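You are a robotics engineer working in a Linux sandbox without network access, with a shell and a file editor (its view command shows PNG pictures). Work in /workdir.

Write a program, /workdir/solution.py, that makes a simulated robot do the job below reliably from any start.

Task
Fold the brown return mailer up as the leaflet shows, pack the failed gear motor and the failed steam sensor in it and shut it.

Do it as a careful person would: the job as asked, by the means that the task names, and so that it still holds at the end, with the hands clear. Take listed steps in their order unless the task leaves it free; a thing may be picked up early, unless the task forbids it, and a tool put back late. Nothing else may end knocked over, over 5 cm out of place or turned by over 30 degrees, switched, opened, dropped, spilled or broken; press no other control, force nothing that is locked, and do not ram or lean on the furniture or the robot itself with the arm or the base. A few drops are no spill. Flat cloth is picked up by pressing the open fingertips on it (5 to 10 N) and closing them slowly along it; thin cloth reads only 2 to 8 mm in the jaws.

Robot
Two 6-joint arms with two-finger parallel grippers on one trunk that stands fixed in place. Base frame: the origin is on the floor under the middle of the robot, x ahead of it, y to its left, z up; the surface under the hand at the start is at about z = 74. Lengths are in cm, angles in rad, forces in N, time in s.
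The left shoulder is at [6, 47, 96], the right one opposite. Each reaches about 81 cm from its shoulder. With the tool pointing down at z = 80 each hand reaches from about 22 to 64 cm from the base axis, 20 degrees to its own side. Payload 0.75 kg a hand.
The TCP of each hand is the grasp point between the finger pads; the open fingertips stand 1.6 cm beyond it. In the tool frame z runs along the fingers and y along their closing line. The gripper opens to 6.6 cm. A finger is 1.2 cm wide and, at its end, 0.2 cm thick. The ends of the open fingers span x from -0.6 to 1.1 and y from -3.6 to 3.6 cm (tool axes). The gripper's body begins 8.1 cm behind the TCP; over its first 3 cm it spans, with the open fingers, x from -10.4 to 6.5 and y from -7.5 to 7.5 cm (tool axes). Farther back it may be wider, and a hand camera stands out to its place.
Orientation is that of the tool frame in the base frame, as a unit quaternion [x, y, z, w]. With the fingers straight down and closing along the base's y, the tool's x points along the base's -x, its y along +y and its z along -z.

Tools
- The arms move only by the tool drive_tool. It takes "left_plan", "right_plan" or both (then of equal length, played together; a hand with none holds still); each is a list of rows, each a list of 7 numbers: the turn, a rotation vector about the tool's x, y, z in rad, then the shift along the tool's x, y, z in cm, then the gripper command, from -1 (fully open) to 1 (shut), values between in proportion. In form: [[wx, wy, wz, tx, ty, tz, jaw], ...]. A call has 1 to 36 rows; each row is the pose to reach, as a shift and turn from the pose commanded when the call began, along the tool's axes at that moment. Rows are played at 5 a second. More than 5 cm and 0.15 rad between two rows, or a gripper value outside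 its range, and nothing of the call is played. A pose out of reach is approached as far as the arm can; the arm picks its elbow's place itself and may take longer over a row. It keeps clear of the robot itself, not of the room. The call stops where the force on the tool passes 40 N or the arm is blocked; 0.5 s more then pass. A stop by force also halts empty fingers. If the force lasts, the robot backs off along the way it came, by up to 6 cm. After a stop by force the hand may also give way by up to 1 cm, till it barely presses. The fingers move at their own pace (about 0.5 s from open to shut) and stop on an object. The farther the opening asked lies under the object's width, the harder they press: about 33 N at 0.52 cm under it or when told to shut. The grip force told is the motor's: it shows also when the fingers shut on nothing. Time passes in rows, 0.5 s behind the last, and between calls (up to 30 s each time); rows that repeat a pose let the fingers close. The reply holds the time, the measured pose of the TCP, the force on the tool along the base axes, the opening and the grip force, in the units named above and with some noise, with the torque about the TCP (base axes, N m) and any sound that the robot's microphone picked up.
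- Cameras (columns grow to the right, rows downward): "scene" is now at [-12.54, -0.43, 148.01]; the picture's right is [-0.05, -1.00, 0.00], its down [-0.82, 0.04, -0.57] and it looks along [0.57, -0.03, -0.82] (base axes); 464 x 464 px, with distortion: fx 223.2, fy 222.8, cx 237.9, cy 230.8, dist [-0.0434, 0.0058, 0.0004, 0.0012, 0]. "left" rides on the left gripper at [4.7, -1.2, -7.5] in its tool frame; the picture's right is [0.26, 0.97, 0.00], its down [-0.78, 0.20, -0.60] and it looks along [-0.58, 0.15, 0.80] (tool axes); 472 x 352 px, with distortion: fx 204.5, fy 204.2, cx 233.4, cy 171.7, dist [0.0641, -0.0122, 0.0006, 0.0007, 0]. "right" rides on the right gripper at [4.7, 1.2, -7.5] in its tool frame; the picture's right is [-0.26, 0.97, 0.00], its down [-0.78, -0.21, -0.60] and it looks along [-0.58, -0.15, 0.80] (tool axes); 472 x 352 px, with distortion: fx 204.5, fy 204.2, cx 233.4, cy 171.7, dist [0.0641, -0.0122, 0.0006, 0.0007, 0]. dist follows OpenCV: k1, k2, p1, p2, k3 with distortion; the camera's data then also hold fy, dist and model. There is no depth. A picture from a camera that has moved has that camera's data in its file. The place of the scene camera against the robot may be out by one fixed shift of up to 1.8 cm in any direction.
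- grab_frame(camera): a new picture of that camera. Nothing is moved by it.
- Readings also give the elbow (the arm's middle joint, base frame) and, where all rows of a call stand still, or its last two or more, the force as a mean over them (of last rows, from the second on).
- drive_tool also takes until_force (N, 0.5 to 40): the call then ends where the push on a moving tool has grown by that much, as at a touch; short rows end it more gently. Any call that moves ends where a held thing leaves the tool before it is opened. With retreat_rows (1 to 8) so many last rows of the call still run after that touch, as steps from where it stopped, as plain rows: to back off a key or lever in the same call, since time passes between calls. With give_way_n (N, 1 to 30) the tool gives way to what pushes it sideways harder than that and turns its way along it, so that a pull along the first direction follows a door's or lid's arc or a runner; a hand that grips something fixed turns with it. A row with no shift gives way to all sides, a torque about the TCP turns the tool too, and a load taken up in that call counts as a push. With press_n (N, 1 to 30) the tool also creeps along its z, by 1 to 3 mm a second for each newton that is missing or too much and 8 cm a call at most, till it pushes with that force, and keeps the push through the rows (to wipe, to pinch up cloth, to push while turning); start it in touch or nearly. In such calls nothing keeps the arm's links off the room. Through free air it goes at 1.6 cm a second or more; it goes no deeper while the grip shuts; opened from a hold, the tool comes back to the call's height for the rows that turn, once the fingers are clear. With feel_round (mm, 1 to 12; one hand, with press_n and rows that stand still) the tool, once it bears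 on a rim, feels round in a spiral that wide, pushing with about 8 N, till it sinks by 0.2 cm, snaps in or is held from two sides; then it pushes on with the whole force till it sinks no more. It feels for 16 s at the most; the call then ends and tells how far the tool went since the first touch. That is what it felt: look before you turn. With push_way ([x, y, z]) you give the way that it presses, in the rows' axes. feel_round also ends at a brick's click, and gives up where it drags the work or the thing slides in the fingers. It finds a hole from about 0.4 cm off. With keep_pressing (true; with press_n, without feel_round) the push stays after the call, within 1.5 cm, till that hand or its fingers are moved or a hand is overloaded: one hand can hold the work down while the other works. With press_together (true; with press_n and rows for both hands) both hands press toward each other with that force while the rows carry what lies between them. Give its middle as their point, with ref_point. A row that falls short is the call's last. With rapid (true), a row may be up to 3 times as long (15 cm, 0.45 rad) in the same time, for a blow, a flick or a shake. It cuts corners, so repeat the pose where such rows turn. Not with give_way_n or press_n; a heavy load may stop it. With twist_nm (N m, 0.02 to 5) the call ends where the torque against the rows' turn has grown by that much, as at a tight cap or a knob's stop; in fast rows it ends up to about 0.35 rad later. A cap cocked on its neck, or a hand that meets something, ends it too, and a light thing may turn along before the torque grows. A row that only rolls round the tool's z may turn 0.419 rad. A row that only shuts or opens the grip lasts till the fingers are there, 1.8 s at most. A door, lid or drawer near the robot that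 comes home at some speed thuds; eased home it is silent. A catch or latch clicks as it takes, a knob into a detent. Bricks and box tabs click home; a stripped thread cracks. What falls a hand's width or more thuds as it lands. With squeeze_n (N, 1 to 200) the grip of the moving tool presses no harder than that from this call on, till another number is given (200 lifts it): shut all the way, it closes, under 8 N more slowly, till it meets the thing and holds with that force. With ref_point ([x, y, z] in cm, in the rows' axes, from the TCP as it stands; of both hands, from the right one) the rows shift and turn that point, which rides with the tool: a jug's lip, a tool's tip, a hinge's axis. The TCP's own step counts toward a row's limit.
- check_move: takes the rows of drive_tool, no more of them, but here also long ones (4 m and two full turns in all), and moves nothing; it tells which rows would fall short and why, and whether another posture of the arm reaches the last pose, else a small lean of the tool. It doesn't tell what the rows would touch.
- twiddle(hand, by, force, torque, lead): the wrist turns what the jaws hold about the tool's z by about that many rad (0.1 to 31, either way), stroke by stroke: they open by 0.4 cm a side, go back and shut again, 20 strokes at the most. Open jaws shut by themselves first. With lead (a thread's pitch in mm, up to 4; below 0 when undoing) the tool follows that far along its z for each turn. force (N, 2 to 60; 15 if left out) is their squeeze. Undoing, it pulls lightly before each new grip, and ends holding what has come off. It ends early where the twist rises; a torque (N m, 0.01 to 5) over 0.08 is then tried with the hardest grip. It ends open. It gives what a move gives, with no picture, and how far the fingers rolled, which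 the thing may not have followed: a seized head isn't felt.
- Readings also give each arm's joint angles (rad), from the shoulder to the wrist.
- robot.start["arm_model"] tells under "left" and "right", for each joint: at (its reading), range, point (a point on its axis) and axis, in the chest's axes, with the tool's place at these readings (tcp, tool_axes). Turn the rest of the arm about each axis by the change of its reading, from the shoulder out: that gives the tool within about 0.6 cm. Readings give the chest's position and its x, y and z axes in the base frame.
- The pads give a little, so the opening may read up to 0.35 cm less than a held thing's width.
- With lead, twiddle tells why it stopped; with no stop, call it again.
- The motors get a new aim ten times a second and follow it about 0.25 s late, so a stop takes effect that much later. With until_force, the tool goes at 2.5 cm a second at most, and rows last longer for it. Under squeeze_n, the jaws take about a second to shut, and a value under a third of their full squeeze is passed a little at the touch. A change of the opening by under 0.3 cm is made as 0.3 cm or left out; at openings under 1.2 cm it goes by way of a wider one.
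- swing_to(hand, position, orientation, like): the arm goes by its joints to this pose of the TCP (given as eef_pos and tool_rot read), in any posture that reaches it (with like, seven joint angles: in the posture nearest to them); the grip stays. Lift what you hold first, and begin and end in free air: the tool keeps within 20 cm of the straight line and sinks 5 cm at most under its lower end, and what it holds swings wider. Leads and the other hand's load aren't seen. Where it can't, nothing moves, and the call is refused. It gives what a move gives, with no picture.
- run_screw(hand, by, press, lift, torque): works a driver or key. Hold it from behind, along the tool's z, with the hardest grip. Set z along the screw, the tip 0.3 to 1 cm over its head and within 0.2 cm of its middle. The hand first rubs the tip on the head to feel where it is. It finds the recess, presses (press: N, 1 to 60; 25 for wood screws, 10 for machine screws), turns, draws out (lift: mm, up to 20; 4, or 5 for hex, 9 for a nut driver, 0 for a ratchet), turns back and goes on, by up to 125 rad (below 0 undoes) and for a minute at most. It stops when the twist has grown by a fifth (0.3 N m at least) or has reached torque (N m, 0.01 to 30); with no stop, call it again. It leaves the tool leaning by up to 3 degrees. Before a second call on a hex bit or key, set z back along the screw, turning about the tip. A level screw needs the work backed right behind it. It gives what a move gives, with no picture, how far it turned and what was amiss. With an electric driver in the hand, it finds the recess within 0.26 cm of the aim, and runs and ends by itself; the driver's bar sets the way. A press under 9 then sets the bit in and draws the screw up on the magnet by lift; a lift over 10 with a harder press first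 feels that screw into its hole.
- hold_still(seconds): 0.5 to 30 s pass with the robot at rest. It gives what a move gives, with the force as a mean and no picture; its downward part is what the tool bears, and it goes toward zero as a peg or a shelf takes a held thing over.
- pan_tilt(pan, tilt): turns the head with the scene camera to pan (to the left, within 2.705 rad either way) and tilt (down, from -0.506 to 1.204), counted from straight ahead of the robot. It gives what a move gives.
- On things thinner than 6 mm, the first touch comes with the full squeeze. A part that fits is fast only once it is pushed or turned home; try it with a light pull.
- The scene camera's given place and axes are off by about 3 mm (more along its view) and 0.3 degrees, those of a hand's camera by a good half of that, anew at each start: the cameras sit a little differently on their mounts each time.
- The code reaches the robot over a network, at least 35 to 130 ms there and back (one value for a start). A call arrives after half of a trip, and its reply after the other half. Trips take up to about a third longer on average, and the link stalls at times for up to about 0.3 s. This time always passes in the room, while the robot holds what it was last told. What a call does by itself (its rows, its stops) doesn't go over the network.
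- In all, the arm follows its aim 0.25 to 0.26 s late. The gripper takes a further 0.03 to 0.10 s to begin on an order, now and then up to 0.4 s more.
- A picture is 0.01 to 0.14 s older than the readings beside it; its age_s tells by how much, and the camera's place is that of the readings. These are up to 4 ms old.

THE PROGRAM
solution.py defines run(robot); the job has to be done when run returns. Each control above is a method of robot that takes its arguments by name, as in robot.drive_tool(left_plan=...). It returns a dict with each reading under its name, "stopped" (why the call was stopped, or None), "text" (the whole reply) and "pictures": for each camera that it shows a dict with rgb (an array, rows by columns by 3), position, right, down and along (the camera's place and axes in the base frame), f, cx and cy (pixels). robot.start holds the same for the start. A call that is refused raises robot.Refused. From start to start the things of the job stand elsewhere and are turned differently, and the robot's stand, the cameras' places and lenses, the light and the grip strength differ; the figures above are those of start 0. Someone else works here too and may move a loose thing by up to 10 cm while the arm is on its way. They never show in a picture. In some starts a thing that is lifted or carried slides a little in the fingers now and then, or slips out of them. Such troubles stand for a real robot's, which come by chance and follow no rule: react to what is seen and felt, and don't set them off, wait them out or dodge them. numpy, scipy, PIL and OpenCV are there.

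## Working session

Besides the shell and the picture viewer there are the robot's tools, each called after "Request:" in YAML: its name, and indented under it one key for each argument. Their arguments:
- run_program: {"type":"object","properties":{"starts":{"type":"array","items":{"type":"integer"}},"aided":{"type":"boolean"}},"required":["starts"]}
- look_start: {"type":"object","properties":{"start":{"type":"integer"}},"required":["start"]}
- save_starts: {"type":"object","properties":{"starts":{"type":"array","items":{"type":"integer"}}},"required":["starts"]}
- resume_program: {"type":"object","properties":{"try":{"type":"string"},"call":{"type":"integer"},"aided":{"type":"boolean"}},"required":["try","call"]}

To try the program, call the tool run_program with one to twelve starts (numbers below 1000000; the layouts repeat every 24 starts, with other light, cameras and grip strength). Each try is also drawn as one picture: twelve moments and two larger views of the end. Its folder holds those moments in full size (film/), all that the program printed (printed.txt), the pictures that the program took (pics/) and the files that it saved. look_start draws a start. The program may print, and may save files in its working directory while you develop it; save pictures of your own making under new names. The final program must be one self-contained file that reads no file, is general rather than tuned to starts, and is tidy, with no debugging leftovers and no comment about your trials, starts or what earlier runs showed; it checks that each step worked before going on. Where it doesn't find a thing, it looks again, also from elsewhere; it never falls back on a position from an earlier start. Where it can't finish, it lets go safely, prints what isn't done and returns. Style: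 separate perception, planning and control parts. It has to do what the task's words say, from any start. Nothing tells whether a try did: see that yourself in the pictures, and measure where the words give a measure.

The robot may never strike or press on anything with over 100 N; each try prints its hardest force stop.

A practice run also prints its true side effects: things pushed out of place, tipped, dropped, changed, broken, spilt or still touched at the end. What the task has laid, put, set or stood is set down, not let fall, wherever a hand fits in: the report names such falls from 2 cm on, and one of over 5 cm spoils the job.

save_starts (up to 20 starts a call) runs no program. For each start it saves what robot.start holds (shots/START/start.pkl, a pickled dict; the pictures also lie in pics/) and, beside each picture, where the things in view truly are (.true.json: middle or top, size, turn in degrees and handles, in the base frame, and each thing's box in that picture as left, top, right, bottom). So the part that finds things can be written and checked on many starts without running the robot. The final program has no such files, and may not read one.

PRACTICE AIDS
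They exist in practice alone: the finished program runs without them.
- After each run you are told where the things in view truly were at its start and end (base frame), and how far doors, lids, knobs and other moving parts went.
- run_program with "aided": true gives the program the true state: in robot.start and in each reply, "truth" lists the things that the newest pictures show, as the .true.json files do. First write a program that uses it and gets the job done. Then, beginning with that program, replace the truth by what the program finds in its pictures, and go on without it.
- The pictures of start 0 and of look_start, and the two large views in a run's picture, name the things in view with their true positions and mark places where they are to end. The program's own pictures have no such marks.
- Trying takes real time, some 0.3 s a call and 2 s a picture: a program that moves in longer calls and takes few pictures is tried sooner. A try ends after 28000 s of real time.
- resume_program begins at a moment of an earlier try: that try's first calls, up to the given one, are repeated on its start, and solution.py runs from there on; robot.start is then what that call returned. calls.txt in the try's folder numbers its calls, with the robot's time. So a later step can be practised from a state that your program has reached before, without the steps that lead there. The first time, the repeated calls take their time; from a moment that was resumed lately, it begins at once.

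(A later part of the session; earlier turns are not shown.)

```bash
cd /workdir; cat src/c_see.py
```

```text
from b_model import *  #dev


# ---------------------------------------------------------------------------------------------------------------------
# Perception
# ---------------------------------------------------------------------------------------------------------------------

GAMMA = 1.6
CARD_WARMTH = 0.365
CAMERA_ERRORS = {
    "scene": vec(1, 1, 1, 0.005, 0.005, 0.005),
    LEFT: vec(*[0.03] * 6, *[0.15] * 3, *[0.003] * 3),
    RIGHT: vec(*[0.03] * 6, *[0.15] * 3, *[0.003] * 3),
}


class Outline:
    """Points round every panel of the flat blank, with the edge's direction and the creases that carry each point."""

    def __init__(self):
        points, tangents, self.slices = [], [], {}
        for name, panel in PANELS.items():
            first, outline = len(points), np.c_[panel[3], np.zeros(len(panel[3]))]
            for a, b in zip(outline, np.roll(outline, -1, axis=0)):
                count = int(np.linalg.norm(b - a) / 0.5) + 1
                points += list(np.linspace(a, b, count, endpoint=False))
                tangents += [unit(b - a) * (k > 0) for k in range(count)]
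            self.slices[name] = slice(first, len(points))
        self.points, self.tangents = np.array(points), np.array(tangents)
        x, y = self.points[:, 0], self.points[:, 1]
        notch, tabs = (abs(x) < 1.3) & (y < -10.5), (abs(x) > 20) & (abs(y) < 1.2)
        self.straight = self.tangents.any(axis=1) & ~notch & ~tabs
        self.carried = np.zeros((len(points), len(CREASES)), bool)
        for name, part in self.slices.items():
            while name != "floor":
                self.carried[part, CREASES.index(name)] = True
                name = PANELS[name][0]

    def place(self, frames):
        """The points on the card's two faces, and the tangents, in the base frame."""
        faces, tangents = np.zeros((2, *self.points.shape)), np.zeros_like(self.points)
        for name, part in self.slices.items():
            R, t = frames[name]
            faces[0, part] = self.points[part] @ R.T + t
            faces[1, part] = faces[0, part] + CARD * R[:, 2]
            tangents[part] = self.tangents[part] @ R.T
        return faces, tangents


OUTLINE = Outline()


def sample(image, pixels):
    """Values of an image at a 2-D array of pixel positions; 0 outside the image."""
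    return cv2.remap(image, pixels.astype(np.float32), None, cv2.INTER_LINEAR)


def colour_cast(warmth):
    """The warmth of the grey table: the value for which most pixels show either the table or the card."""
    counts = np.convolve(np.histogram(warmth, 72, (-0.08, -0.08 + 2 * CARD_WARMTH))[0], np.ones(5), "same")
    return np.float32(-0.08 + (np.argmax(counts[:36] + counts[36:]) + 0.5) * CARD_WARMTH / 36)


class View:
    """A picture with the true pose of its camera, and which pixels show card, the background or the robot."""

    def __init__(self, camera, picture, arms, errors):
        self.camera = camera
        self.focal, self.centre = vec(picture["f"], picture["fy"]), vec(picture["cx"], picture["cy"])
        self.distortion = vec(*picture["dist"])
        self.given = (vec(*picture["position"]), np.column_stack([picture[k] for k in ("right", "down", "along")]))
        self.carrier = (arms[camera].kin, arms[camera].q) if camera in arms else None
        self.place(errors[camera])

        self.shape, hulls = picture["rgb"].shape[:2], []
        for name, arm in arms.items():
            pose = arm.pose().opened(arm.width)
            hulls += finger_hulls(pose) + ([] if name == camera else body_hulls(pose) + arm.kin.link_hulls(arm.q))
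        margin = np.ones((5, 5) if camera == "scene" else (11, 11))
        self.clear = 1 - cv2.dilate(self.fill([self.project(hull) for hull in hulls]), margin)

        rgb = cv2.GaussianBlur((np.float32(picture["rgb"]) + 2) ** GAMMA, (0, 0), 0.7)
        yellow, blue = rgb[..., :2].mean(axis=2), rgb[..., 2]
        self.light, warmth = yellow ** (1 / GAMMA), np.log(yellow / blue) / GAMMA
        cast = colour_cast(warmth[(self.clear > 0) & (self.light > 35)])
        self.warmth, self.brown = warmth - cast, yellow - np.exp(cast * GAMMA) * blue
        self.card = self.clear * np.clip((self.warmth - CARD_WARMTH / 2) / 0.08, -1, 1)

    def place(self, error, wobble=np.zeros(6)):
        """Sets the pose from the camera's fixed errors and this picture's own; notes how it depends on the first."""
        position, axes = self.given
        R, self.by_error = np.eye(3), np.eye(6)
        if self.carrier:
            kin, q = self.carrier
            D, t = kin.displacement(q, error[:6])
            position, axes = D @ position + t, D @ axes
            p, R, J = kin.chain(q + error[:6])
            J[:3] -= cross_matrix(position - p) @ J[3:]
            self.by_error = np.hstack([J, np.kron(np.eye(2), R)])
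        self.position = position + R @ error[-6:-3] + wobble[:3]
        self.axes = from_rotvec(R @ error[-3:] + wobble[3:]) @ axes

    def project(self, points):
        """Pixel positions; points behind the camera land far outside the picture."""
        local = (points - self.position) @ self.axes
        flat = local[..., :2] / np.maximum(local[..., 2:], 0.3)
        k1, k2, p1, p2, _ = self.distortion
        x, y = np.moveaxis(np.clip(flat, -1.5, 1.5), -1, 0)
        r = np.minimum(x * x + y * y, 2.5)
        skew = np.stack([2 * p1 * x * y + p2 * (r + 2 * x * x), p1 * (r + 2 * y * y) + 2 * p2 * x * y], axis=-1)
        return self.centre + self.focal * (flat * (1 + k1 * r + k2 * r * r)[..., None] + skew)

    def on_plane(self, pixels, height):
        """The points at this height that the pixels show."""
        matrix = np.array([[self.focal[0], 0, self.centre[0]], [0, self.focal[1], self.centre[1]], [0, 0, 1]])
        flat = cv2.undistortPoints(np.float64(pixels).reshape(-1, 1, 2), matrix, self.distortion).reshape(-1, 2)
        rays = np.c_[flat, np.ones(len(flat))] @ self.axes.T
        return self.position + rays * (height - self.position[2]) / rays[:, 2:]

    def fill(self, groups, zoom=1):
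        """A mask of the convex hulls of groups of pixel positions."""
        mask = np.zeros(np.multiply(self.shape, zoom), np.uint8)
        for pixels in groups:
            fixed = np.round(np.clip(pixels.reshape(-1, 2), -9000, 9000) * zoom * 16).astype(np.int32)
            cv2.fillConvexPoly(mask, cv2.convexHull(fixed), 1, shift=4)
        return mask.astype(np.float32)

    def silhouette(self, faces, zoom=1):
        pixels = self.project(faces)
        return self.fill([pixels[:, part] for part in OUTLINE.slices.values()], zoom)

    def rim(self, faces, tangents):
        """The outline points that lie in plain sight on the silhouette: their indices, places, pixels and normals."""
        pixels = self.project(faces)
        along = self.project(faces[0] + 0.05 * tangents) - pixels[0]
        normals = unit(along[:, ::-1] * (1, -1) + 1e-9)
        for part in OUTLINE.slices.values():
            outward = pixels[0, part] - pixels[0, part].mean(axis=0)
            normals[part] *= np.sign((normals[part] * outward).sum(axis=1, keepdims=True))
        outer = ((pixels * normals).sum(axis=2).argmax(axis=0), np.arange(len(normals)))
        points, pixels = faces[outer], pixels[outer]
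        probes = pixels[:, None] + normals[:, None] * vec(-2, 1.2, 2.2, 3.2)[:, None]
        covered = sample(self.silhouette(faces, zoom=2), 2 * probes) > 0.5
        good = OUTLINE.straight & covered[:, 0] & ~covered[:, 1:].any(axis=1)
        good &= (sample(self.clear, probes) > 0.99).all(axis=1) & ((points - self.position) @ self.axes[:, 2] > 4)
        good &= np.linalg.norm(along, axis=1) > 0.02
        return np.flatnonzero(good), points[good], pixels[good], normals[good]

    def edge_offsets(self, pixels, normals, radius):
        """How far out along each normal the card ends, and whether such an end was found."""
        steps = np.arange(-radius - 3, radius + 3.01, 0.5)
        probes = pixels[:, None] + normals[:, None] * steps[:, None]
        sums = np.cumsum(sample(self.card, probes), axis=1)
        contrast = (sums[:, 5:-7] - sums[:, :-12] - sums[:, 11:-1] + sums[:, 6:-6]) / 5
        best = (contrast - 0.5 * abs(steps[6:-6]) / radius).argmax(axis=1)
        rows, window = np.arange(len(best))[:, None], best[:, None] + 6 + np.arange(-4, 5)
        brown = sample(self.brown, probes)
        drop = np.maximum(brown[rows, window - 1] - brown[rows, window + 1], 1e-3) ** 3
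        return (drop * steps[window]).sum(axis=1) / drop.sum(axis=1), contrast[rows[:, 0], best] > 1.2

    def sensitivity(self, points, normals):
        """Pixels along each normal for each cm that the point moves along the base axes."""
        local = (points - self.position) @ self.axes
        across = normals * self.focal / local[:, 2:]
        return np.c_[across, -(across * local[:, :2]).sum(axis=1) / local[:, 2]] @ self.axes.T


def doubt(shift=1.0, heading=5.0, lift=0.03, tilt=0.2, creases=None):
    """Standard deviations for a fit: the floor's shift and turn, then the creases' angles."""
    angles = {**dict.fromkeys(CREASES, 1.0), **(creases or {})}
    return np.r_[shift, shift, lift, np.radians([tilt, tilt, heading, *angles.values()])]


FLAT = doubt(10, 20, 0.01, 0.01, dict.fromkeys(CREASES, 0.01))


def adjusted(mailer, change):
    angles = {name: mailer.angles[name] + np.degrees(by) for name, by in zip(CREASES, change[6:])}
    return Mailer(mailer.origin + change[:3], from_rotvec(change[3:6]) @ mailer.axes, angles)


def fit(views, expected, spread, errors, reaches=(1.5, 1.0, 0.7, 0.5, 0.4), calibrate=False):
    """Fits the mailer's silhouette to the views, searching so many cm round it in turn; to calibrate, the errors too.

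    Returns the mailer, the share of the silhouette that agrees with the pictures, and the standard deviations left.
    """
    blocks = {"mailer": spread}
    for view in views:
        blocks[view] = np.repeat((0.03, 0.0003) if view.camera == "scene" else (0.08, 0.003), 3)
    if calibrate:
        blocks.update(CAMERA_ERRORS)
    ends = np.cumsum([len(block) for block in blocks.values()])
    slots = {key: slice(end - len(block), end) for (key, block), end in zip(blocks.items(), ends)}
    stiffness, x = np.concatenate(list(blocks.values())) ** -2.0, np.zeros(ends[-1])

    for reach in reaches:
        mailer = adjusted(expected, x[slots["mailer"]])
        frames = mailer.frames()
        faces, tangents = OUTLINE.place(frames)
        hinges = np.array([frames[name][0] @ vec(*PANELS[name][2], 0) for name in CREASES])
        pivots = np.array([frames[name][0] @ vec(*PANELS[name][1], MID) + frames[name][1] for name in CREASES])
        rows, misses, noises, count = [np.zeros((0, len(x)))], [[]], [[]], 1
        for view in views:
            view.place(x[slots[view.camera]] if calibrate else errors[view.camera], x[slots[view]])
            index, points, pixels, normals = view.rim(faces, tangents)
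            if not len(index):
                continue
            g = view.sensitivity(points, normals)
            scale = np.linalg.norm(g, axis=1)
            offsets, found = view.edge_offsets(pixels, normals, int(np.clip(reach * np.median(scale), 2, 40)))
            row = np.zeros((len(index), len(x)))
            by_crease = np.cross(points, g) @ hinges.T - g @ np.cross(hinges, pivots).T
            row[:, slots["mailer"]] = np.c_[g, np.cross(points - mailer.origin, g), by_crease * OUTLINE.carried[index]]
            row[:, slots[view]] = -np.c_[g, np.cross(points - view.position, g)]
            if calibrate:
                row[:, slots[view.camera]] = row[:, slots[view]] @ view.by_error
            rows.append((row / scale[:, None])[found])
            misses.append((offsets / scale)[found])
            noises.append(np.hypot(0.25 / scale, 0.06)[found])
            count += len(index)
        J, miss, noise = np.vstack(rows), np.concatenate(misses), np.concatenate(noises)
        step = np.zeros(len(x))
        for width in vec(1, 0.7, 0.5, 0.4) * reach:
            weight = 0.2 / noise ** 2 / (1 + ((miss - J @ step) / np.hypot(width, noise)) ** 2) ** 2
            information = J.T @ (J * weight[:, None]) + np.diag(stiffness)
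            step = np.linalg.solve(information, J.T @ (weight * miss) - stiffness * x)
        x += step

    if calibrate:
        errors.update({camera: x[slots[camera]] for camera in CAMERA_ERRORS})
    agreement = np.count_nonzero(abs(miss - J @ step) < 3 * noise) / count
    left = np.sqrt(np.diag(np.linalg.inv(information)))[slots["mailer"]]
    return adjusted(expected, x[slots["mailer"]]), agreement, left


def search_place(view, mailer, reach, turns):
    """The place on the table, up to so many cm and these turns away, where the mailer best covers the card seen."""
    def best_shift(guess, radius):
        mask = view.silhouette(OUTLINE.place(guess.frames())[0])
        template = 2 * mask - cv2.dilate(mask, np.ones((7, 7)))
        x, y, w, h = cv2.boundingRect(np.uint8(template != 0))
        if min(w, h) < 10:
            return -1, guess
        area = np.pad(view.card, radius)[y:y + h + 2 * radius, x:x + w + 2 * radius]
        scores = cv2.matchTemplate(area, template[y:y + h, x:x + w], cv2.TM_CCORR) / abs(template).sum()
        _, score, _, at = cv2.minMaxLoc(scores)
        origin = view.on_plane(view.project(guess.origin) + at - radius, guess.origin[2])[0]
        return score, replace(guess, origin=origin)

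    radius = int(reach * view.focal[0] / np.linalg.norm(mailer.origin - view.position))
    rough = [best_shift(mailer.moved(0, by), radius)[1] for by in turns]
    return max((best_shift(guess, 6) for guess in rough), key=lambda found: found[0])[1]


def search_angles(views, mailer, options):
    """Of several sets of crease angles, the one with which the mailer best covers the card seen."""
    def cover(guess):
        faces = OUTLINE.place(guess.frames())[0]
        return sum((view.silhouette(faces) * view.card).sum() * ((view.position - guess.origin) ** 2).sum()
                   for view in views)

    return max((mailer.folded(angles) for angles in options), key=cover)


def find_part(view, part, near, reach):
    """The middle of a part that lies within reach of a point, and the heading of its length; None if it is not seen."""
    cell = 0.25 if view.camera == "scene" else 0.1
    steps = np.arange(-reach - 6, reach + 6, cell)
    grid = np.stack(np.meshgrid(near[0] + steps, near[1] + steps, [TABLE + part.height / 2], indexing="ij"), axis=-1)
    grid = grid[:, :, 0]
    clear, light, warmth = (sample(image, view.project(grid)) for image in (view.clear, view.light, view.warmth))
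    clear = clear > 0.99
    plain = clear & (abs(warmth) < 0.12)
    if np.count_nonzero(plain) < 100:
        return None
    pale = (light > 1.45 * np.percentile(light[plain], 40)) & (warmth < 0.12)
    blue = warmth < -0.3
    disc = cv2.getStructuringElement(cv2.MORPH_ELLIPSE, (int(0.7 / cell) | 1,) * 2)
    mask = cv2.morphologyEx(np.uint8((pale | blue) & clear), cv2.MORPH_CLOSE, disc)
    mask = cv2.morphologyEx(mask, cv2.MORPH_OPEN, disc)
    found = []
    for contour in cv2.findContours(mask, cv2.RETR_EXTERNAL, cv2.CHAIN_APPROX_NONE)[0]:
        blob = cv2.fillConvexPoly(np.zeros_like(mask), cv2.convexHull(contour), 1)
        inside = blob > 0
        points = grid[inside]
        spreads, ways = np.linalg.eigh(np.cov(points[:, :2].T))
        width, length = 3.7 * np.sqrt(spreads)
        middle = points.mean(axis=0)
        distance = np.linalg.norm(middle[:2] - near[:2])
        if (-0.7 < width - part.width < 2.0 and -0.9 < length - part.length < 2.2 and distance < reach
                and (blue[inside].mean() > 0.15) == part.blue and clear[cv2.dilate(blob, np.ones((3, 3))) > 0].all()):
            found.append((distance, middle, np.degrees(np.arctan2(ways[1, 1], ways[0, 1]))))
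    return min(found, key=lambda candidate: candidate[0])[1:] if found else None


def lies_in_box(view, mailer, part):
    """Whether something that is not card covers the part's place on the floor of the box."""
    x, y = np.meshgrid(np.linspace(-0.3, 0.3, 9) * part.width + part.place, np.linspace(-0.3, 0.3, 9) * part.length)
    pixels = view.project(mailer.origin + np.dstack([x, y, np.full_like(x, CARD + part.height)]) @ mailer.axes.T)
    card = sample(view.card, pixels)[sample(view.clear, pixels) > 0.99]
    return len(card) > 10 and np.mean(card < 0) > 0.4


class Eyes:
    """Takes pictures and keeps track of the mailer and the parts."""
    AGREEMENT = 0.6

    def __init__(self, hands):
        self.hands = hands
        self.errors = {camera: np.zeros(len(spread)) for camera, spread in CAMERA_ERRORS.items()}
        self.mailer = Mailer(vec(0, 0, 0), np.eye(3)).placed(42, 0, 0)
        self.usual = dict(self.mailer.angles)
        self.scene = None

    def view(self, camera):
        picture = self.hands.call("grab_frame", camera=camera)["pictures"][camera]
        view = View(camera, picture, self.hands.arms, self.errors)
        if camera == "scene":
            self.scene = view
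        return view

    def expect(self, angles):
        """Notes the angles at which creases are expected from now on."""
        self.usual.update(angles)
        self.mailer = self.mailer.folded(angles)

    def find_blank(self):
        view = self.view("scene")
        guess = search_place(view, self.mailer, 24, range(-180, 180, 6))
        blank, agreement, _ = fit([view], guess, FLAT, dict(self.errors), calibrate=True)
        require(agreement > self.AGREEMENT, "the flat mailer is not to be seen")
        self.mailer = blank.levelled().folded(self.usual)

    def calibrate(self, views):
        """Finds the arms' and cameras' fixed errors from many views of the flat blank."""
        errors = dict(self.errors)
        blank, agreement, _ = fit(views, self.mailer, FLAT, errors, calibrate=True,
                                  reaches=(3, 3, 2.5, 2, 1.5, 1, 0.7, 0.5, 0.4, 0.3))
        require(agreement > self.AGREEMENT, "the views of the flat mailer do not agree")
        self.mailer, self.errors = blank.levelled().folded(self.usual), errors
        for name, arm in self.hands.arms.items():
            arm.offset = errors[name][:6]
            arm.rebase()

    def look(self, cameras, unknown=(), aloft=False):
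        """Measures the mailer. Unknown lists sets of crease angles to try where the usual ones may not hold."""
        views = [self.view(camera) for camera in ("scene", *cameras)]
        creases = {name: 2 if angle == 0 else 5 for name, angle in self.usual.items()}
        creases.update({name: 25 for angles in unknown for name in angles})
        spread = doubt(3, 10, *((0.8, 4) if aloft else (0.1, 1)), creases)
        base = (self.mailer if aloft else self.mailer.levelled()).folded(self.usual)
        best = (0, None)
        for reach, turns in ((0, ()), (4, range(-12, 13, 4)), (15, range(-48, 49, 4))):
            guess = search_place(views[0], base, reach, turns) if reach else base
            if unknown:
                guess = fit(views, guess, spread, self.errors, reaches=(1.5, 1.0))[0].folded(self.usual)
                guess = search_angles(views, guess, unknown)
            mailer, agreement, _ = fit(views, guess, spread, self.errors)
            best = max(best, (agreement, mailer), key=lambda found: found[0])
            if agreement > 0.8:
                break
        require(best[0] > self.AGREEMENT, "the mailer does not look as it should")
        self.mailer = best[1]
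        return self.mailer
```

```bash
cd /workdir; cat src/d_plan.py
```

```text
from c_see import *  #dev


# ---------------------------------------------------------------------------------------------------------------------
# Planning. Poses are given in the frame of a panel, with X mirrored for the left hand so that it points to that hand.
# ---------------------------------------------------------------------------------------------------------------------

FORE, AFT, INWARD = (0, -1, 0), (0, 1, 0), (-1, 0, 0)


def table_frame(point, heading):
    return Mailer(vec(*point[:2], TABLE), turn(UP, heading - 90))


def attitude(aim, pitch, roll, bank):
    """Tool axes: aim from +X towards +Y, pitch below level, roll about the fingers, bank about the aim."""
    return turn(UP, aim) @ turn([1, 0, 0], bank) @ turn([0, 1, 0], 90 + pitch) @ turn(UP, roll)


class Stance:
    """Poses of one hand on a panel. Aim 0 points across to the other arm's side, aim 90 towards the lid."""

    def __init__(self, hand, mailer, panel="floor"):
        self.hand = hand
        self.axes, self.origin = mailer.frames()[panel]
        self.mirror = vec(SIDE[hand], 1, 1)

    def way(self, *v):
        return self.axes @ (self.mirror * v)

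    def orientation(self, aim, pitch, roll=0, bank=0):
        if self.hand == RIGHT:
            aim, roll, bank = 180 - aim, -roll, -bank
        return self.axes @ attitude(aim, pitch, roll, bank)

    def tip_offset(self, R, opening, finger):
        """From the TCP to the fingertip that lies farthest along `finger` (None: between the tips)."""
        sign = 0 if finger is None else np.sign(R[:, 1] @ self.way(*finger))
        return R @ vec(0, sign * opening / 2, TIP_AHEAD)

    def __call__(self, tip, pose, opening=0.0, finger=None):
        R = self.orientation(*pose)
        return Goal(self.origin + self.way(*tip) - self.tip_offset(R, opening, finger), R, opening)

    def local(self, point):
        return self.mirror * (self.axes.T @ (point - self.origin))

    def tip(self, arm, finger=None):
        pose = arm.pose()
        return self.local(pose.p + self.tip_offset(pose.R, arm.width, finger))


@dataclass(frozen=True)
class Pinch:
    """A grip on a panel by its faces: the fingertips' place on the flat blank, and the fingers' slope to its X."""
    hand: str
    panel: str
    x: float
    y: float
    slope: float

    def goal(self, mailer, opening=0.0):
        pose = (0, self.slope, 0, -90 * np.sign(self.y))
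        return Stance(self.hand, mailer, self.panel)((self.x, self.y, MID), pose, opening)

    def as_taken(self, mailer, arm):
        x, y, _ = Stance(self.hand, mailer, self.panel).tip(arm)
        return replace(self, x=x, y=y)


def front_pinch(hand):
    return Pinch(hand, "front", 2.2, -8.8, 66)


def lid_pinch(hand):
    return Pinch(hand, "lid", 5.6, 11.58, 30)


FIRST_PINCH = Pinch(RIGHT, "front", 2.8, -8.7, 78)
WING_PINCH = Pinch(RIGHT, "right wing", 9.9, 16, 14)
OVERFOLD = 144
ATTEMPTS = 4

# Places (x, y, heading) on the table where the arms have room for each kind of work.
BLANK_PLACE = (35.5, -6, 20)
FRONT_WALL_PLACE = (34.5, -3, -20)
BACK_WALL_PLACE = (35, 3, 26)
FRONT_EAR_PLACE = {LEFT: (39, 0, -16), RIGHT: (39, 0, 16)}
BOX_PLACE = (36, 0, 0)
ASIDE = {LEFT: (43, 39), RIGHT: (43, -39)}
EASY_HEADING = {LEFT: 55, RIGHT: -55}

SURVEY = [((15, 0, 16), (0, 85, 0)), ((15, 8, 14), (-15, 75, 0)), ((15, -4, 10), (5, 80, 20)),
          ((18, 0, 7), (0, 80, 70)), ((16, 2, 8), (-15, 60, 0)), ((20, 0, 10), (0, 55, -45)),
          ((14, 6, 9), (-25, 35, -30))]


def lookout(hand, mailer):
    """Where a free hand waits, clear of the mailer and with its camera on it."""
    return Stance(hand, mailer.levelled())((18, 0, 18), (0, 62), FULL_OPENING)


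def nearer_hand(point):
    return LEFT if point[1] > 0 else RIGHT


def in_the_way(point):
    return abs(point[1]) < 36 or point[0] > 49


def is_at(mailer, place, distance, degrees):
    return np.linalg.norm(mailer.origin[:2] - place[:2]) < distance and abs(mailer.heading - place[2]) < degrees


def search_poses(hand):
    """Poses from which a hand's camera sees its side of the table."""
    return [Stance(hand, table_frame((x, -y * SIDE[hand]), 0))((0, 0, 16), (0, 85), FULL_OPENING)
            for x, y in ((44, 42), (54, 40), (35, 42), (44, 54))]


def propped(mailer, lift):
    """The mailer with its front crease lifted and the far end of the blank on the table."""
    level = mailer.levelled()
    tilt, crease = turn(level.axes[:, 0], -np.degrees(lift / 30.2)), level.axes @ vec(0, -4.9, 0)
    return replace(level, origin=level.origin + crease - tilt @ crease + lift * UP, axes=tilt @ level.axes)


def ear_bend(wall):
    """How far the back ear is bent while it leads its wall, so that the hand stays off the table and within reach."""
    return np.interp(wall, (0, 20, 45, 90, 143), (44, 40, 31, 4, -26))


def arc(start, end, step=4.0):
    return np.linspace(start, end, int(abs(end - start) / step) + 2)[1:]


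@dataclass(frozen=True)
class Sweep:
    """Folds a side flap over onto its panel: one finger pushes it round, and then the jaws squeeze the two together."""
    panel: str
    crease: float
    y: float
    slope: float
    openings: tuple
    degrees_per_newton: float
    depth: float
    way_out: tuple

    def pushing_pose(self, stance, angle, gap, opening):
        tip = (self.crease + 3 * cosd(angle) + gap * sind(angle), self.y, MID + 3 * sind(angle) - gap * cosd(angle))
        return stance(tip, (0, self.slope, 0, -90 * np.sign(self.y)), opening, UP)

    def approach(self, stance):
        behind = self.pushing_pose(stance, 0, 2.0, self.openings[0])
        return [behind.shifted(stance.way(5.5, 3.5 * np.sign(self.y), -0.4)), behind]

    def stroke(self, stance):
        return [self.pushing_pose(stance, angle, np.interp(angle, (0, 40), (0.9, 0.25)),
                                  np.interp(angle, (95, 125), self.openings))
                .pushing((0.5 + angle / self.degrees_per_newton) * stance.way(-sind(angle), 0, cosd(angle)))
                for angle in np.linspace(10, 125, 12)]

    def round_both(self, stance, opening):
        tip = (self.crease - self.depth, self.y, MID + opening / 2 - 0.18)
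        return stance(tip, (0, self.slope, 0, -90 * np.sign(self.y)), opening)

    def squeeze(self, stance):
        return [self.round_both(stance, 2.2), self.round_both(stance, 1.3), self.round_both(stance, 0.8).opened(0)]

    def leave(self, stance):
        return [self.round_both(stance, opening).shifted(stance.way(out, up * np.sign(self.y), -0.3))
                for opening, out, up in self.way_out]


OVER_THE_EAR = ((2, 0, 0), (4.5, 0, 0), (5.3, 2.5, 3.2), (5.3, 8, 5))
EAR_SWEEPS = {"front": Sweep("front", 8, -8.3, 31, (4.2, 3.3), 50, 2.25, OVER_THE_EAR),
              "back": Sweep("back", 8, 8.3, 31, (4.2, 3.3), 50, 2.25, OVER_THE_EAR)}
WING_SWEEP = Sweep("lid", 7.2, 16, 14, (6.6, 4.5), 35, 2.7, ((3, 0, 0), (5.5, 1.5, 0), (6, 7, 2)))


def scraper(stance, x, z, pitch=40):
    """The shut fingers at a point of the side wall's cross-section."""
    return stance((x, -1, z), (0, pitch, -90))


def span(stance, upper, lower, bank=0):
    """The two fingertips at two points (X, Z) of the side wall's cross-section."""
    across, middle = vec(*lower) - upper, (vec(*lower) + upper) / 2
    pitch = np.degrees(np.arctan2(across[0], -across[1]))
    return stance((middle[0], -1.1, middle[1]), (0, pitch, -90, bank), np.linalg.norm(across))


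def rolling_path(stance):
    """One finger keeps the outer wall upright while the other takes the inner wall over the top and down."""
    return [span(stance, *pose).pushing(stance.way(-2, 0, 0)) for pose in [
        ((6.3, 9), (10.3, 4.3)), ((4.4, 8), (8.5, 3.2)), ((4.1, 6), (8.5, 3.2), 7), ((4.3, 4.2), (8.5, 3), 15),
        ((5, 3.2), (8.5, 3), 19), ((6.2, 3), (8.5, 3), 19), ((6.9, 3), (8.5, 3), 19)]]


@dataclass(frozen=True)
class Grasp:
    """A grip on a part by its width. At the usual pitch the hand leans away from the lid as it packs the part."""
    part: Part
    hand: str
    pitch: float = 76

    def goal(self, frame, z, x=0.0, opening=0.0):
        return Stance(self.hand, frame)((x, 0, z), (90, self.pitch, 180), opening)

    def frame_for(self, kin, middle, heading):
        """Of the frames that fit a part which lies so, the one that leaves the wrist farthest from its limits."""
        def wrist_turn(frame):
            try:
                return abs(kin.posture(self.goal(frame, 5), False)[5] + 1.3)
            except Trouble:
                return np.inf

        headings = (heading, heading + 180) if self.part.oblong else (0, EASY_HEADING[self.hand])
        return min((table_frame(middle, heading) for heading in headings), key=wrist_turn)

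    def leaning_back(self, frame):
        """The same grip, with the bulk of the hand kept away from what stands at the back of the table."""
        return replace(self, pitch=np.interp(abs(frame.heading), (70, 140), (self.pitch, 108)))


def flap_point(hand, mailer, lid, flap, along, gap):
    """A point so far along the tuck flap and off its outer face, in the floor's frame."""
    R, t = mailer.folded({"lid": lid, "flap": flap}).frames()["flap"]
    return Stance(hand, mailer).local(R @ vec(0, 20.18 + along, MID - gap) + t)


def flap_push(hand, mailer, angle, gap):
    """The front finger behind the tuck flap, which stands at this angle; the lid gives a little on the way."""
    lid, along = np.interp(angle, (0, 15, 70, 110), (0, 6, 6, 2)), np.interp(angle, (50, 120), (3.9, 3.2))
    tip = flap_point(hand, mailer, lid, angle, along, gap)
    return Stance(hand, mailer)(tip, (0, 60, 0, -4), np.interp(angle, (90, 120), (6.6, 4.4)), FORE)


def straddle(hand, mailer, lid, flap):
    """One fingertip on the tuck flap and the other on the back of the lid."""
    bank = min(32, lid - (180 - flap) / 2 + 12)
    stance, front = Stance(hand, mailer), flap_point(hand, mailer, lid, flap, 3.2, 0.15)
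    R, t = mailer.folded({"lid": lid}).frames()["lid"]
    normal, across = stance.axes.T @ R[:, 2], vec(0, cosd(bank), sind(bank))
    opening = (stance.local(t) - front) @ normal / (across @ normal)
    return stance(front + across * opening / 2, (0, np.interp(lid, (5, 45), (60, 74)), 0, bank), opening)
```

```bash
cd /workdir; cat src/e_ctl.py
```

```text
from d_plan import *  #dev


# ---------------------------------------------------------------------------------------------------------------------
# Control
# ---------------------------------------------------------------------------------------------------------------------

class Stopped(Trouble):
    """The robot has cut a move short."""


class Arm:
    """One arm: its readings, its calibration, and what it was last told."""
    FRICTION_LAG = vec(1.5, 11, 7.5, 2, 4, 1) * 1e-3
    STIFFNESS = vec(60, 240, 210, 30, 100, 15) * 100

    def __init__(self, name, start):
        self.name = name
        self.kin = Kinematics(start["arm_model"][name], np.round(start["chest position"], 1))
        self.offset = np.zeros(6)
        self.read(start)
        self.opening = self.width
        self.relax()

    def read(self, reply):
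        self.q = np.array(reply[self.name + "_joint angles"])[Kinematics.JOINTS]
        self.read_p = np.array(reply[self.name + "_eef_pos"])
        self.read_R = Rotation.from_quat(reply[self.name + "_tool_rot"]).as_matrix()
        self.width = reply[self.name + "_gripper_width"]

    def pose(self):
        """Where the tool truly is."""
        D, t = self.kin.displacement(self.q, self.offset)
        return Goal(D @ self.read_p + t, D @ self.read_R, self.opening)

    def rebase(self):
        """Takes the present pose as the goal; the force that the tool exerts stays."""
        self.goal, self.goal_q = self.pose().pushing(self.goal.force), self.q + self.offset
        D, t = self.kin.displacement(self.q, self.lead())
        self.command = (D @ self.read_p + t, D @ self.read_R)

    def relax(self):
        """Notes that the robot has made the present pose the commanded one."""
        self.goal, self.lag = self.pose(), np.zeros(6)
        self.rebase()

    def lead(self):
        """By how much the joints' aim has to lie beyond their goal, against friction and for the goal's force."""
        return self.lag + self.kin.chain(self.goal_q)[2][:3].T @ self.goal.force / self.STIFFNESS

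    def command_for(self, goal):
        """The pose to command so that the tool truly comes to rest at the goal."""
        q, miss = self.kin.solve(goal.p, goal.R, self.goal_q)
        require(miss < 0.5, f"the {self.name} hand cannot reach {goal.p.round(1)}")
        self.lag = np.clip(self.lag + 3 * (q - self.goal_q), -self.FRICTION_LAG, self.FRICTION_LAG)
        self.goal, self.goal_q = goal, q
        D, t = self.kin.displacement(q, self.lead() - self.offset)
        return D @ goal.p + t, D @ goal.R


def jaw_command(opening):
    return float(np.clip(1 - 2 * opening / FULL_OPENING, -1, 1))


def as_lists(paths):
    return {name: [path] if isinstance(path, Goal) else list(path) for name, path in paths.items()}


class Hands:
    """Moves the two tools through true poses."""

    def __init__(self, robot):
        self.robot = robot
        self.arms = {name: Arm(name, robot.start) for name in SIDE}
        self.clicks = 0

    def __getitem__(self, name):
        return self.arms[name]

    def call(self, tool, **arguments):
        try:
            reply = getattr(self.robot, tool)(**arguments)
        except self.robot.Refused as refusal:
            for arm in self.arms.values():
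                arm.rebase()
            raise Trouble(f"the robot refused {tool}: {refusal}") from refusal
        self.clicks += "click" in reply["text"]
        for arm in self.arms.values():
            if arm.name + "_eef_pos" in reply:
                arm.read(reply)
            if reply.get("stopped") or any(key.startswith(arm.name + " hand out of reach") for key in reply):
                arm.relax()
        if reply.get("stopped"):
            raise Stopped(reply["stopped"])
        return reply

    def rows(self, paths, step):
        """The poses to command, row by row, for lists of goals that are played together."""
        rows = {name: [] for name in paths}
        for i in range(max(map(len, paths.values()))):
            legs = {name: (self[name].goal, path[min(i, len(path) - 1)]) for name, path in paths.items()}
            count = int(max(max(np.linalg.norm(b.p - a.p) / step, np.linalg.norm(rotvec(a.R.T @ b.R)) / 0.11,
                                np.linalg.norm(b.force - a.force) / 8) for a, b in legs.values())) + 1
            for name, (a, b) in legs.items():
                goals = [between(a, b, k / count) for k in range(1, count + 1)]
                rows[name] += [(*self[name].command_for(goal), goal.opening) for goal in goals]
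        return rows

    def move(self, paths, step=3.0, **options):
        """Plays goals, one or a list for each hand, in rows of at most so many cm."""
        paths = as_lists(paths)
        try:
            rows = self.rows(paths, step)
        except Trouble:
            for name in paths:
                self[name].rebase()
            raise
        for first in range(0, max(map(len, rows.values())), 36):
            plans = {}
            for name in paths:
                arm, part = self[name], rows[name][first:first + 36]
                p0, R0 = arm.command
                plans[name + "_plan"] = [[*map(float, rotvec(R0.T @ R)), *map(float, R0.T @ (p - p0)),
                                          jaw_command(opening)] for p, R, opening in part]
                arm.command, arm.opening = part[-1][:2], part[-1][2]
            self.call("drive_tool", **plans, **options)

    def reach(self, paths, step=3.0, within=0.15, corrections=1):
        """Like move, but corrects until the tools are measured to be at the last goals."""
        paths = as_lists(paths)
        for _ in range(1 + corrections):
            for name in paths:
                self[name].rebase()
            self.move(paths, step)
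            paths = {name: path[-1:] for name, path in paths.items() if self.miss(name, path[-1]) > within}
            if not paths:
                break

    def miss(self, name, goal):
        pose = self[name].pose()
        return max(np.linalg.norm(pose.p - goal.p), 4 * np.linalg.norm(rotvec(pose.R.T @ goal.R)))

    def press(self, name, way, newtons, rows=8, shift=(0, 0, 0), path=None, **options):
        """Pushes along a direction with a force, and meanwhile shifts or moves as a path does from its start."""
        arm = self[name]
        here, q = arm.pose(), arm.q
        path = path or [here.shifted(np.asarray(shift) * k / rows) for k in range(rows + 1)]
        plan = [[*map(float, rotvec(here.R.T @ goal.R @ path[0].R.T @ here.R)),
                 *map(float, here.R.T @ (goal.p - path[0].p)), jaw_command(goal.opening)] for goal in path[1:]]
        arm.opening = path[-1].opening
        self.call("drive_tool", **{name + "_plan": plan}, push_way=list(map(float, here.R.T @ unit(way))),
                  press_n=newtons, **options)
        arm.lag = np.clip(arm.lag + 3 * (arm.q - q), -arm.FRICTION_LAG, arm.FRICTION_LAG)
        arm.rebase()

    def swing(self, name, goal, flipped=False):
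        """Goes to a pose by the joints, with the wrist bent the usual way or flipped."""
        arm = self[name]
        q = arm.kin.posture(goal, flipped)
        D, t = arm.kin.displacement(q, -arm.offset)
        self.call("swing_to", hand=name, position=list(map(float, D @ goal.p + t)),
                  orientation=list(map(float, Rotation.from_matrix(D @ goal.R).as_quat())),
                  like=list(map(float, np.insert(q - arm.offset, 2, 0))))
        arm.relax()

    def wait(self, seconds):
        self.call("hold_still", seconds=seconds)
```

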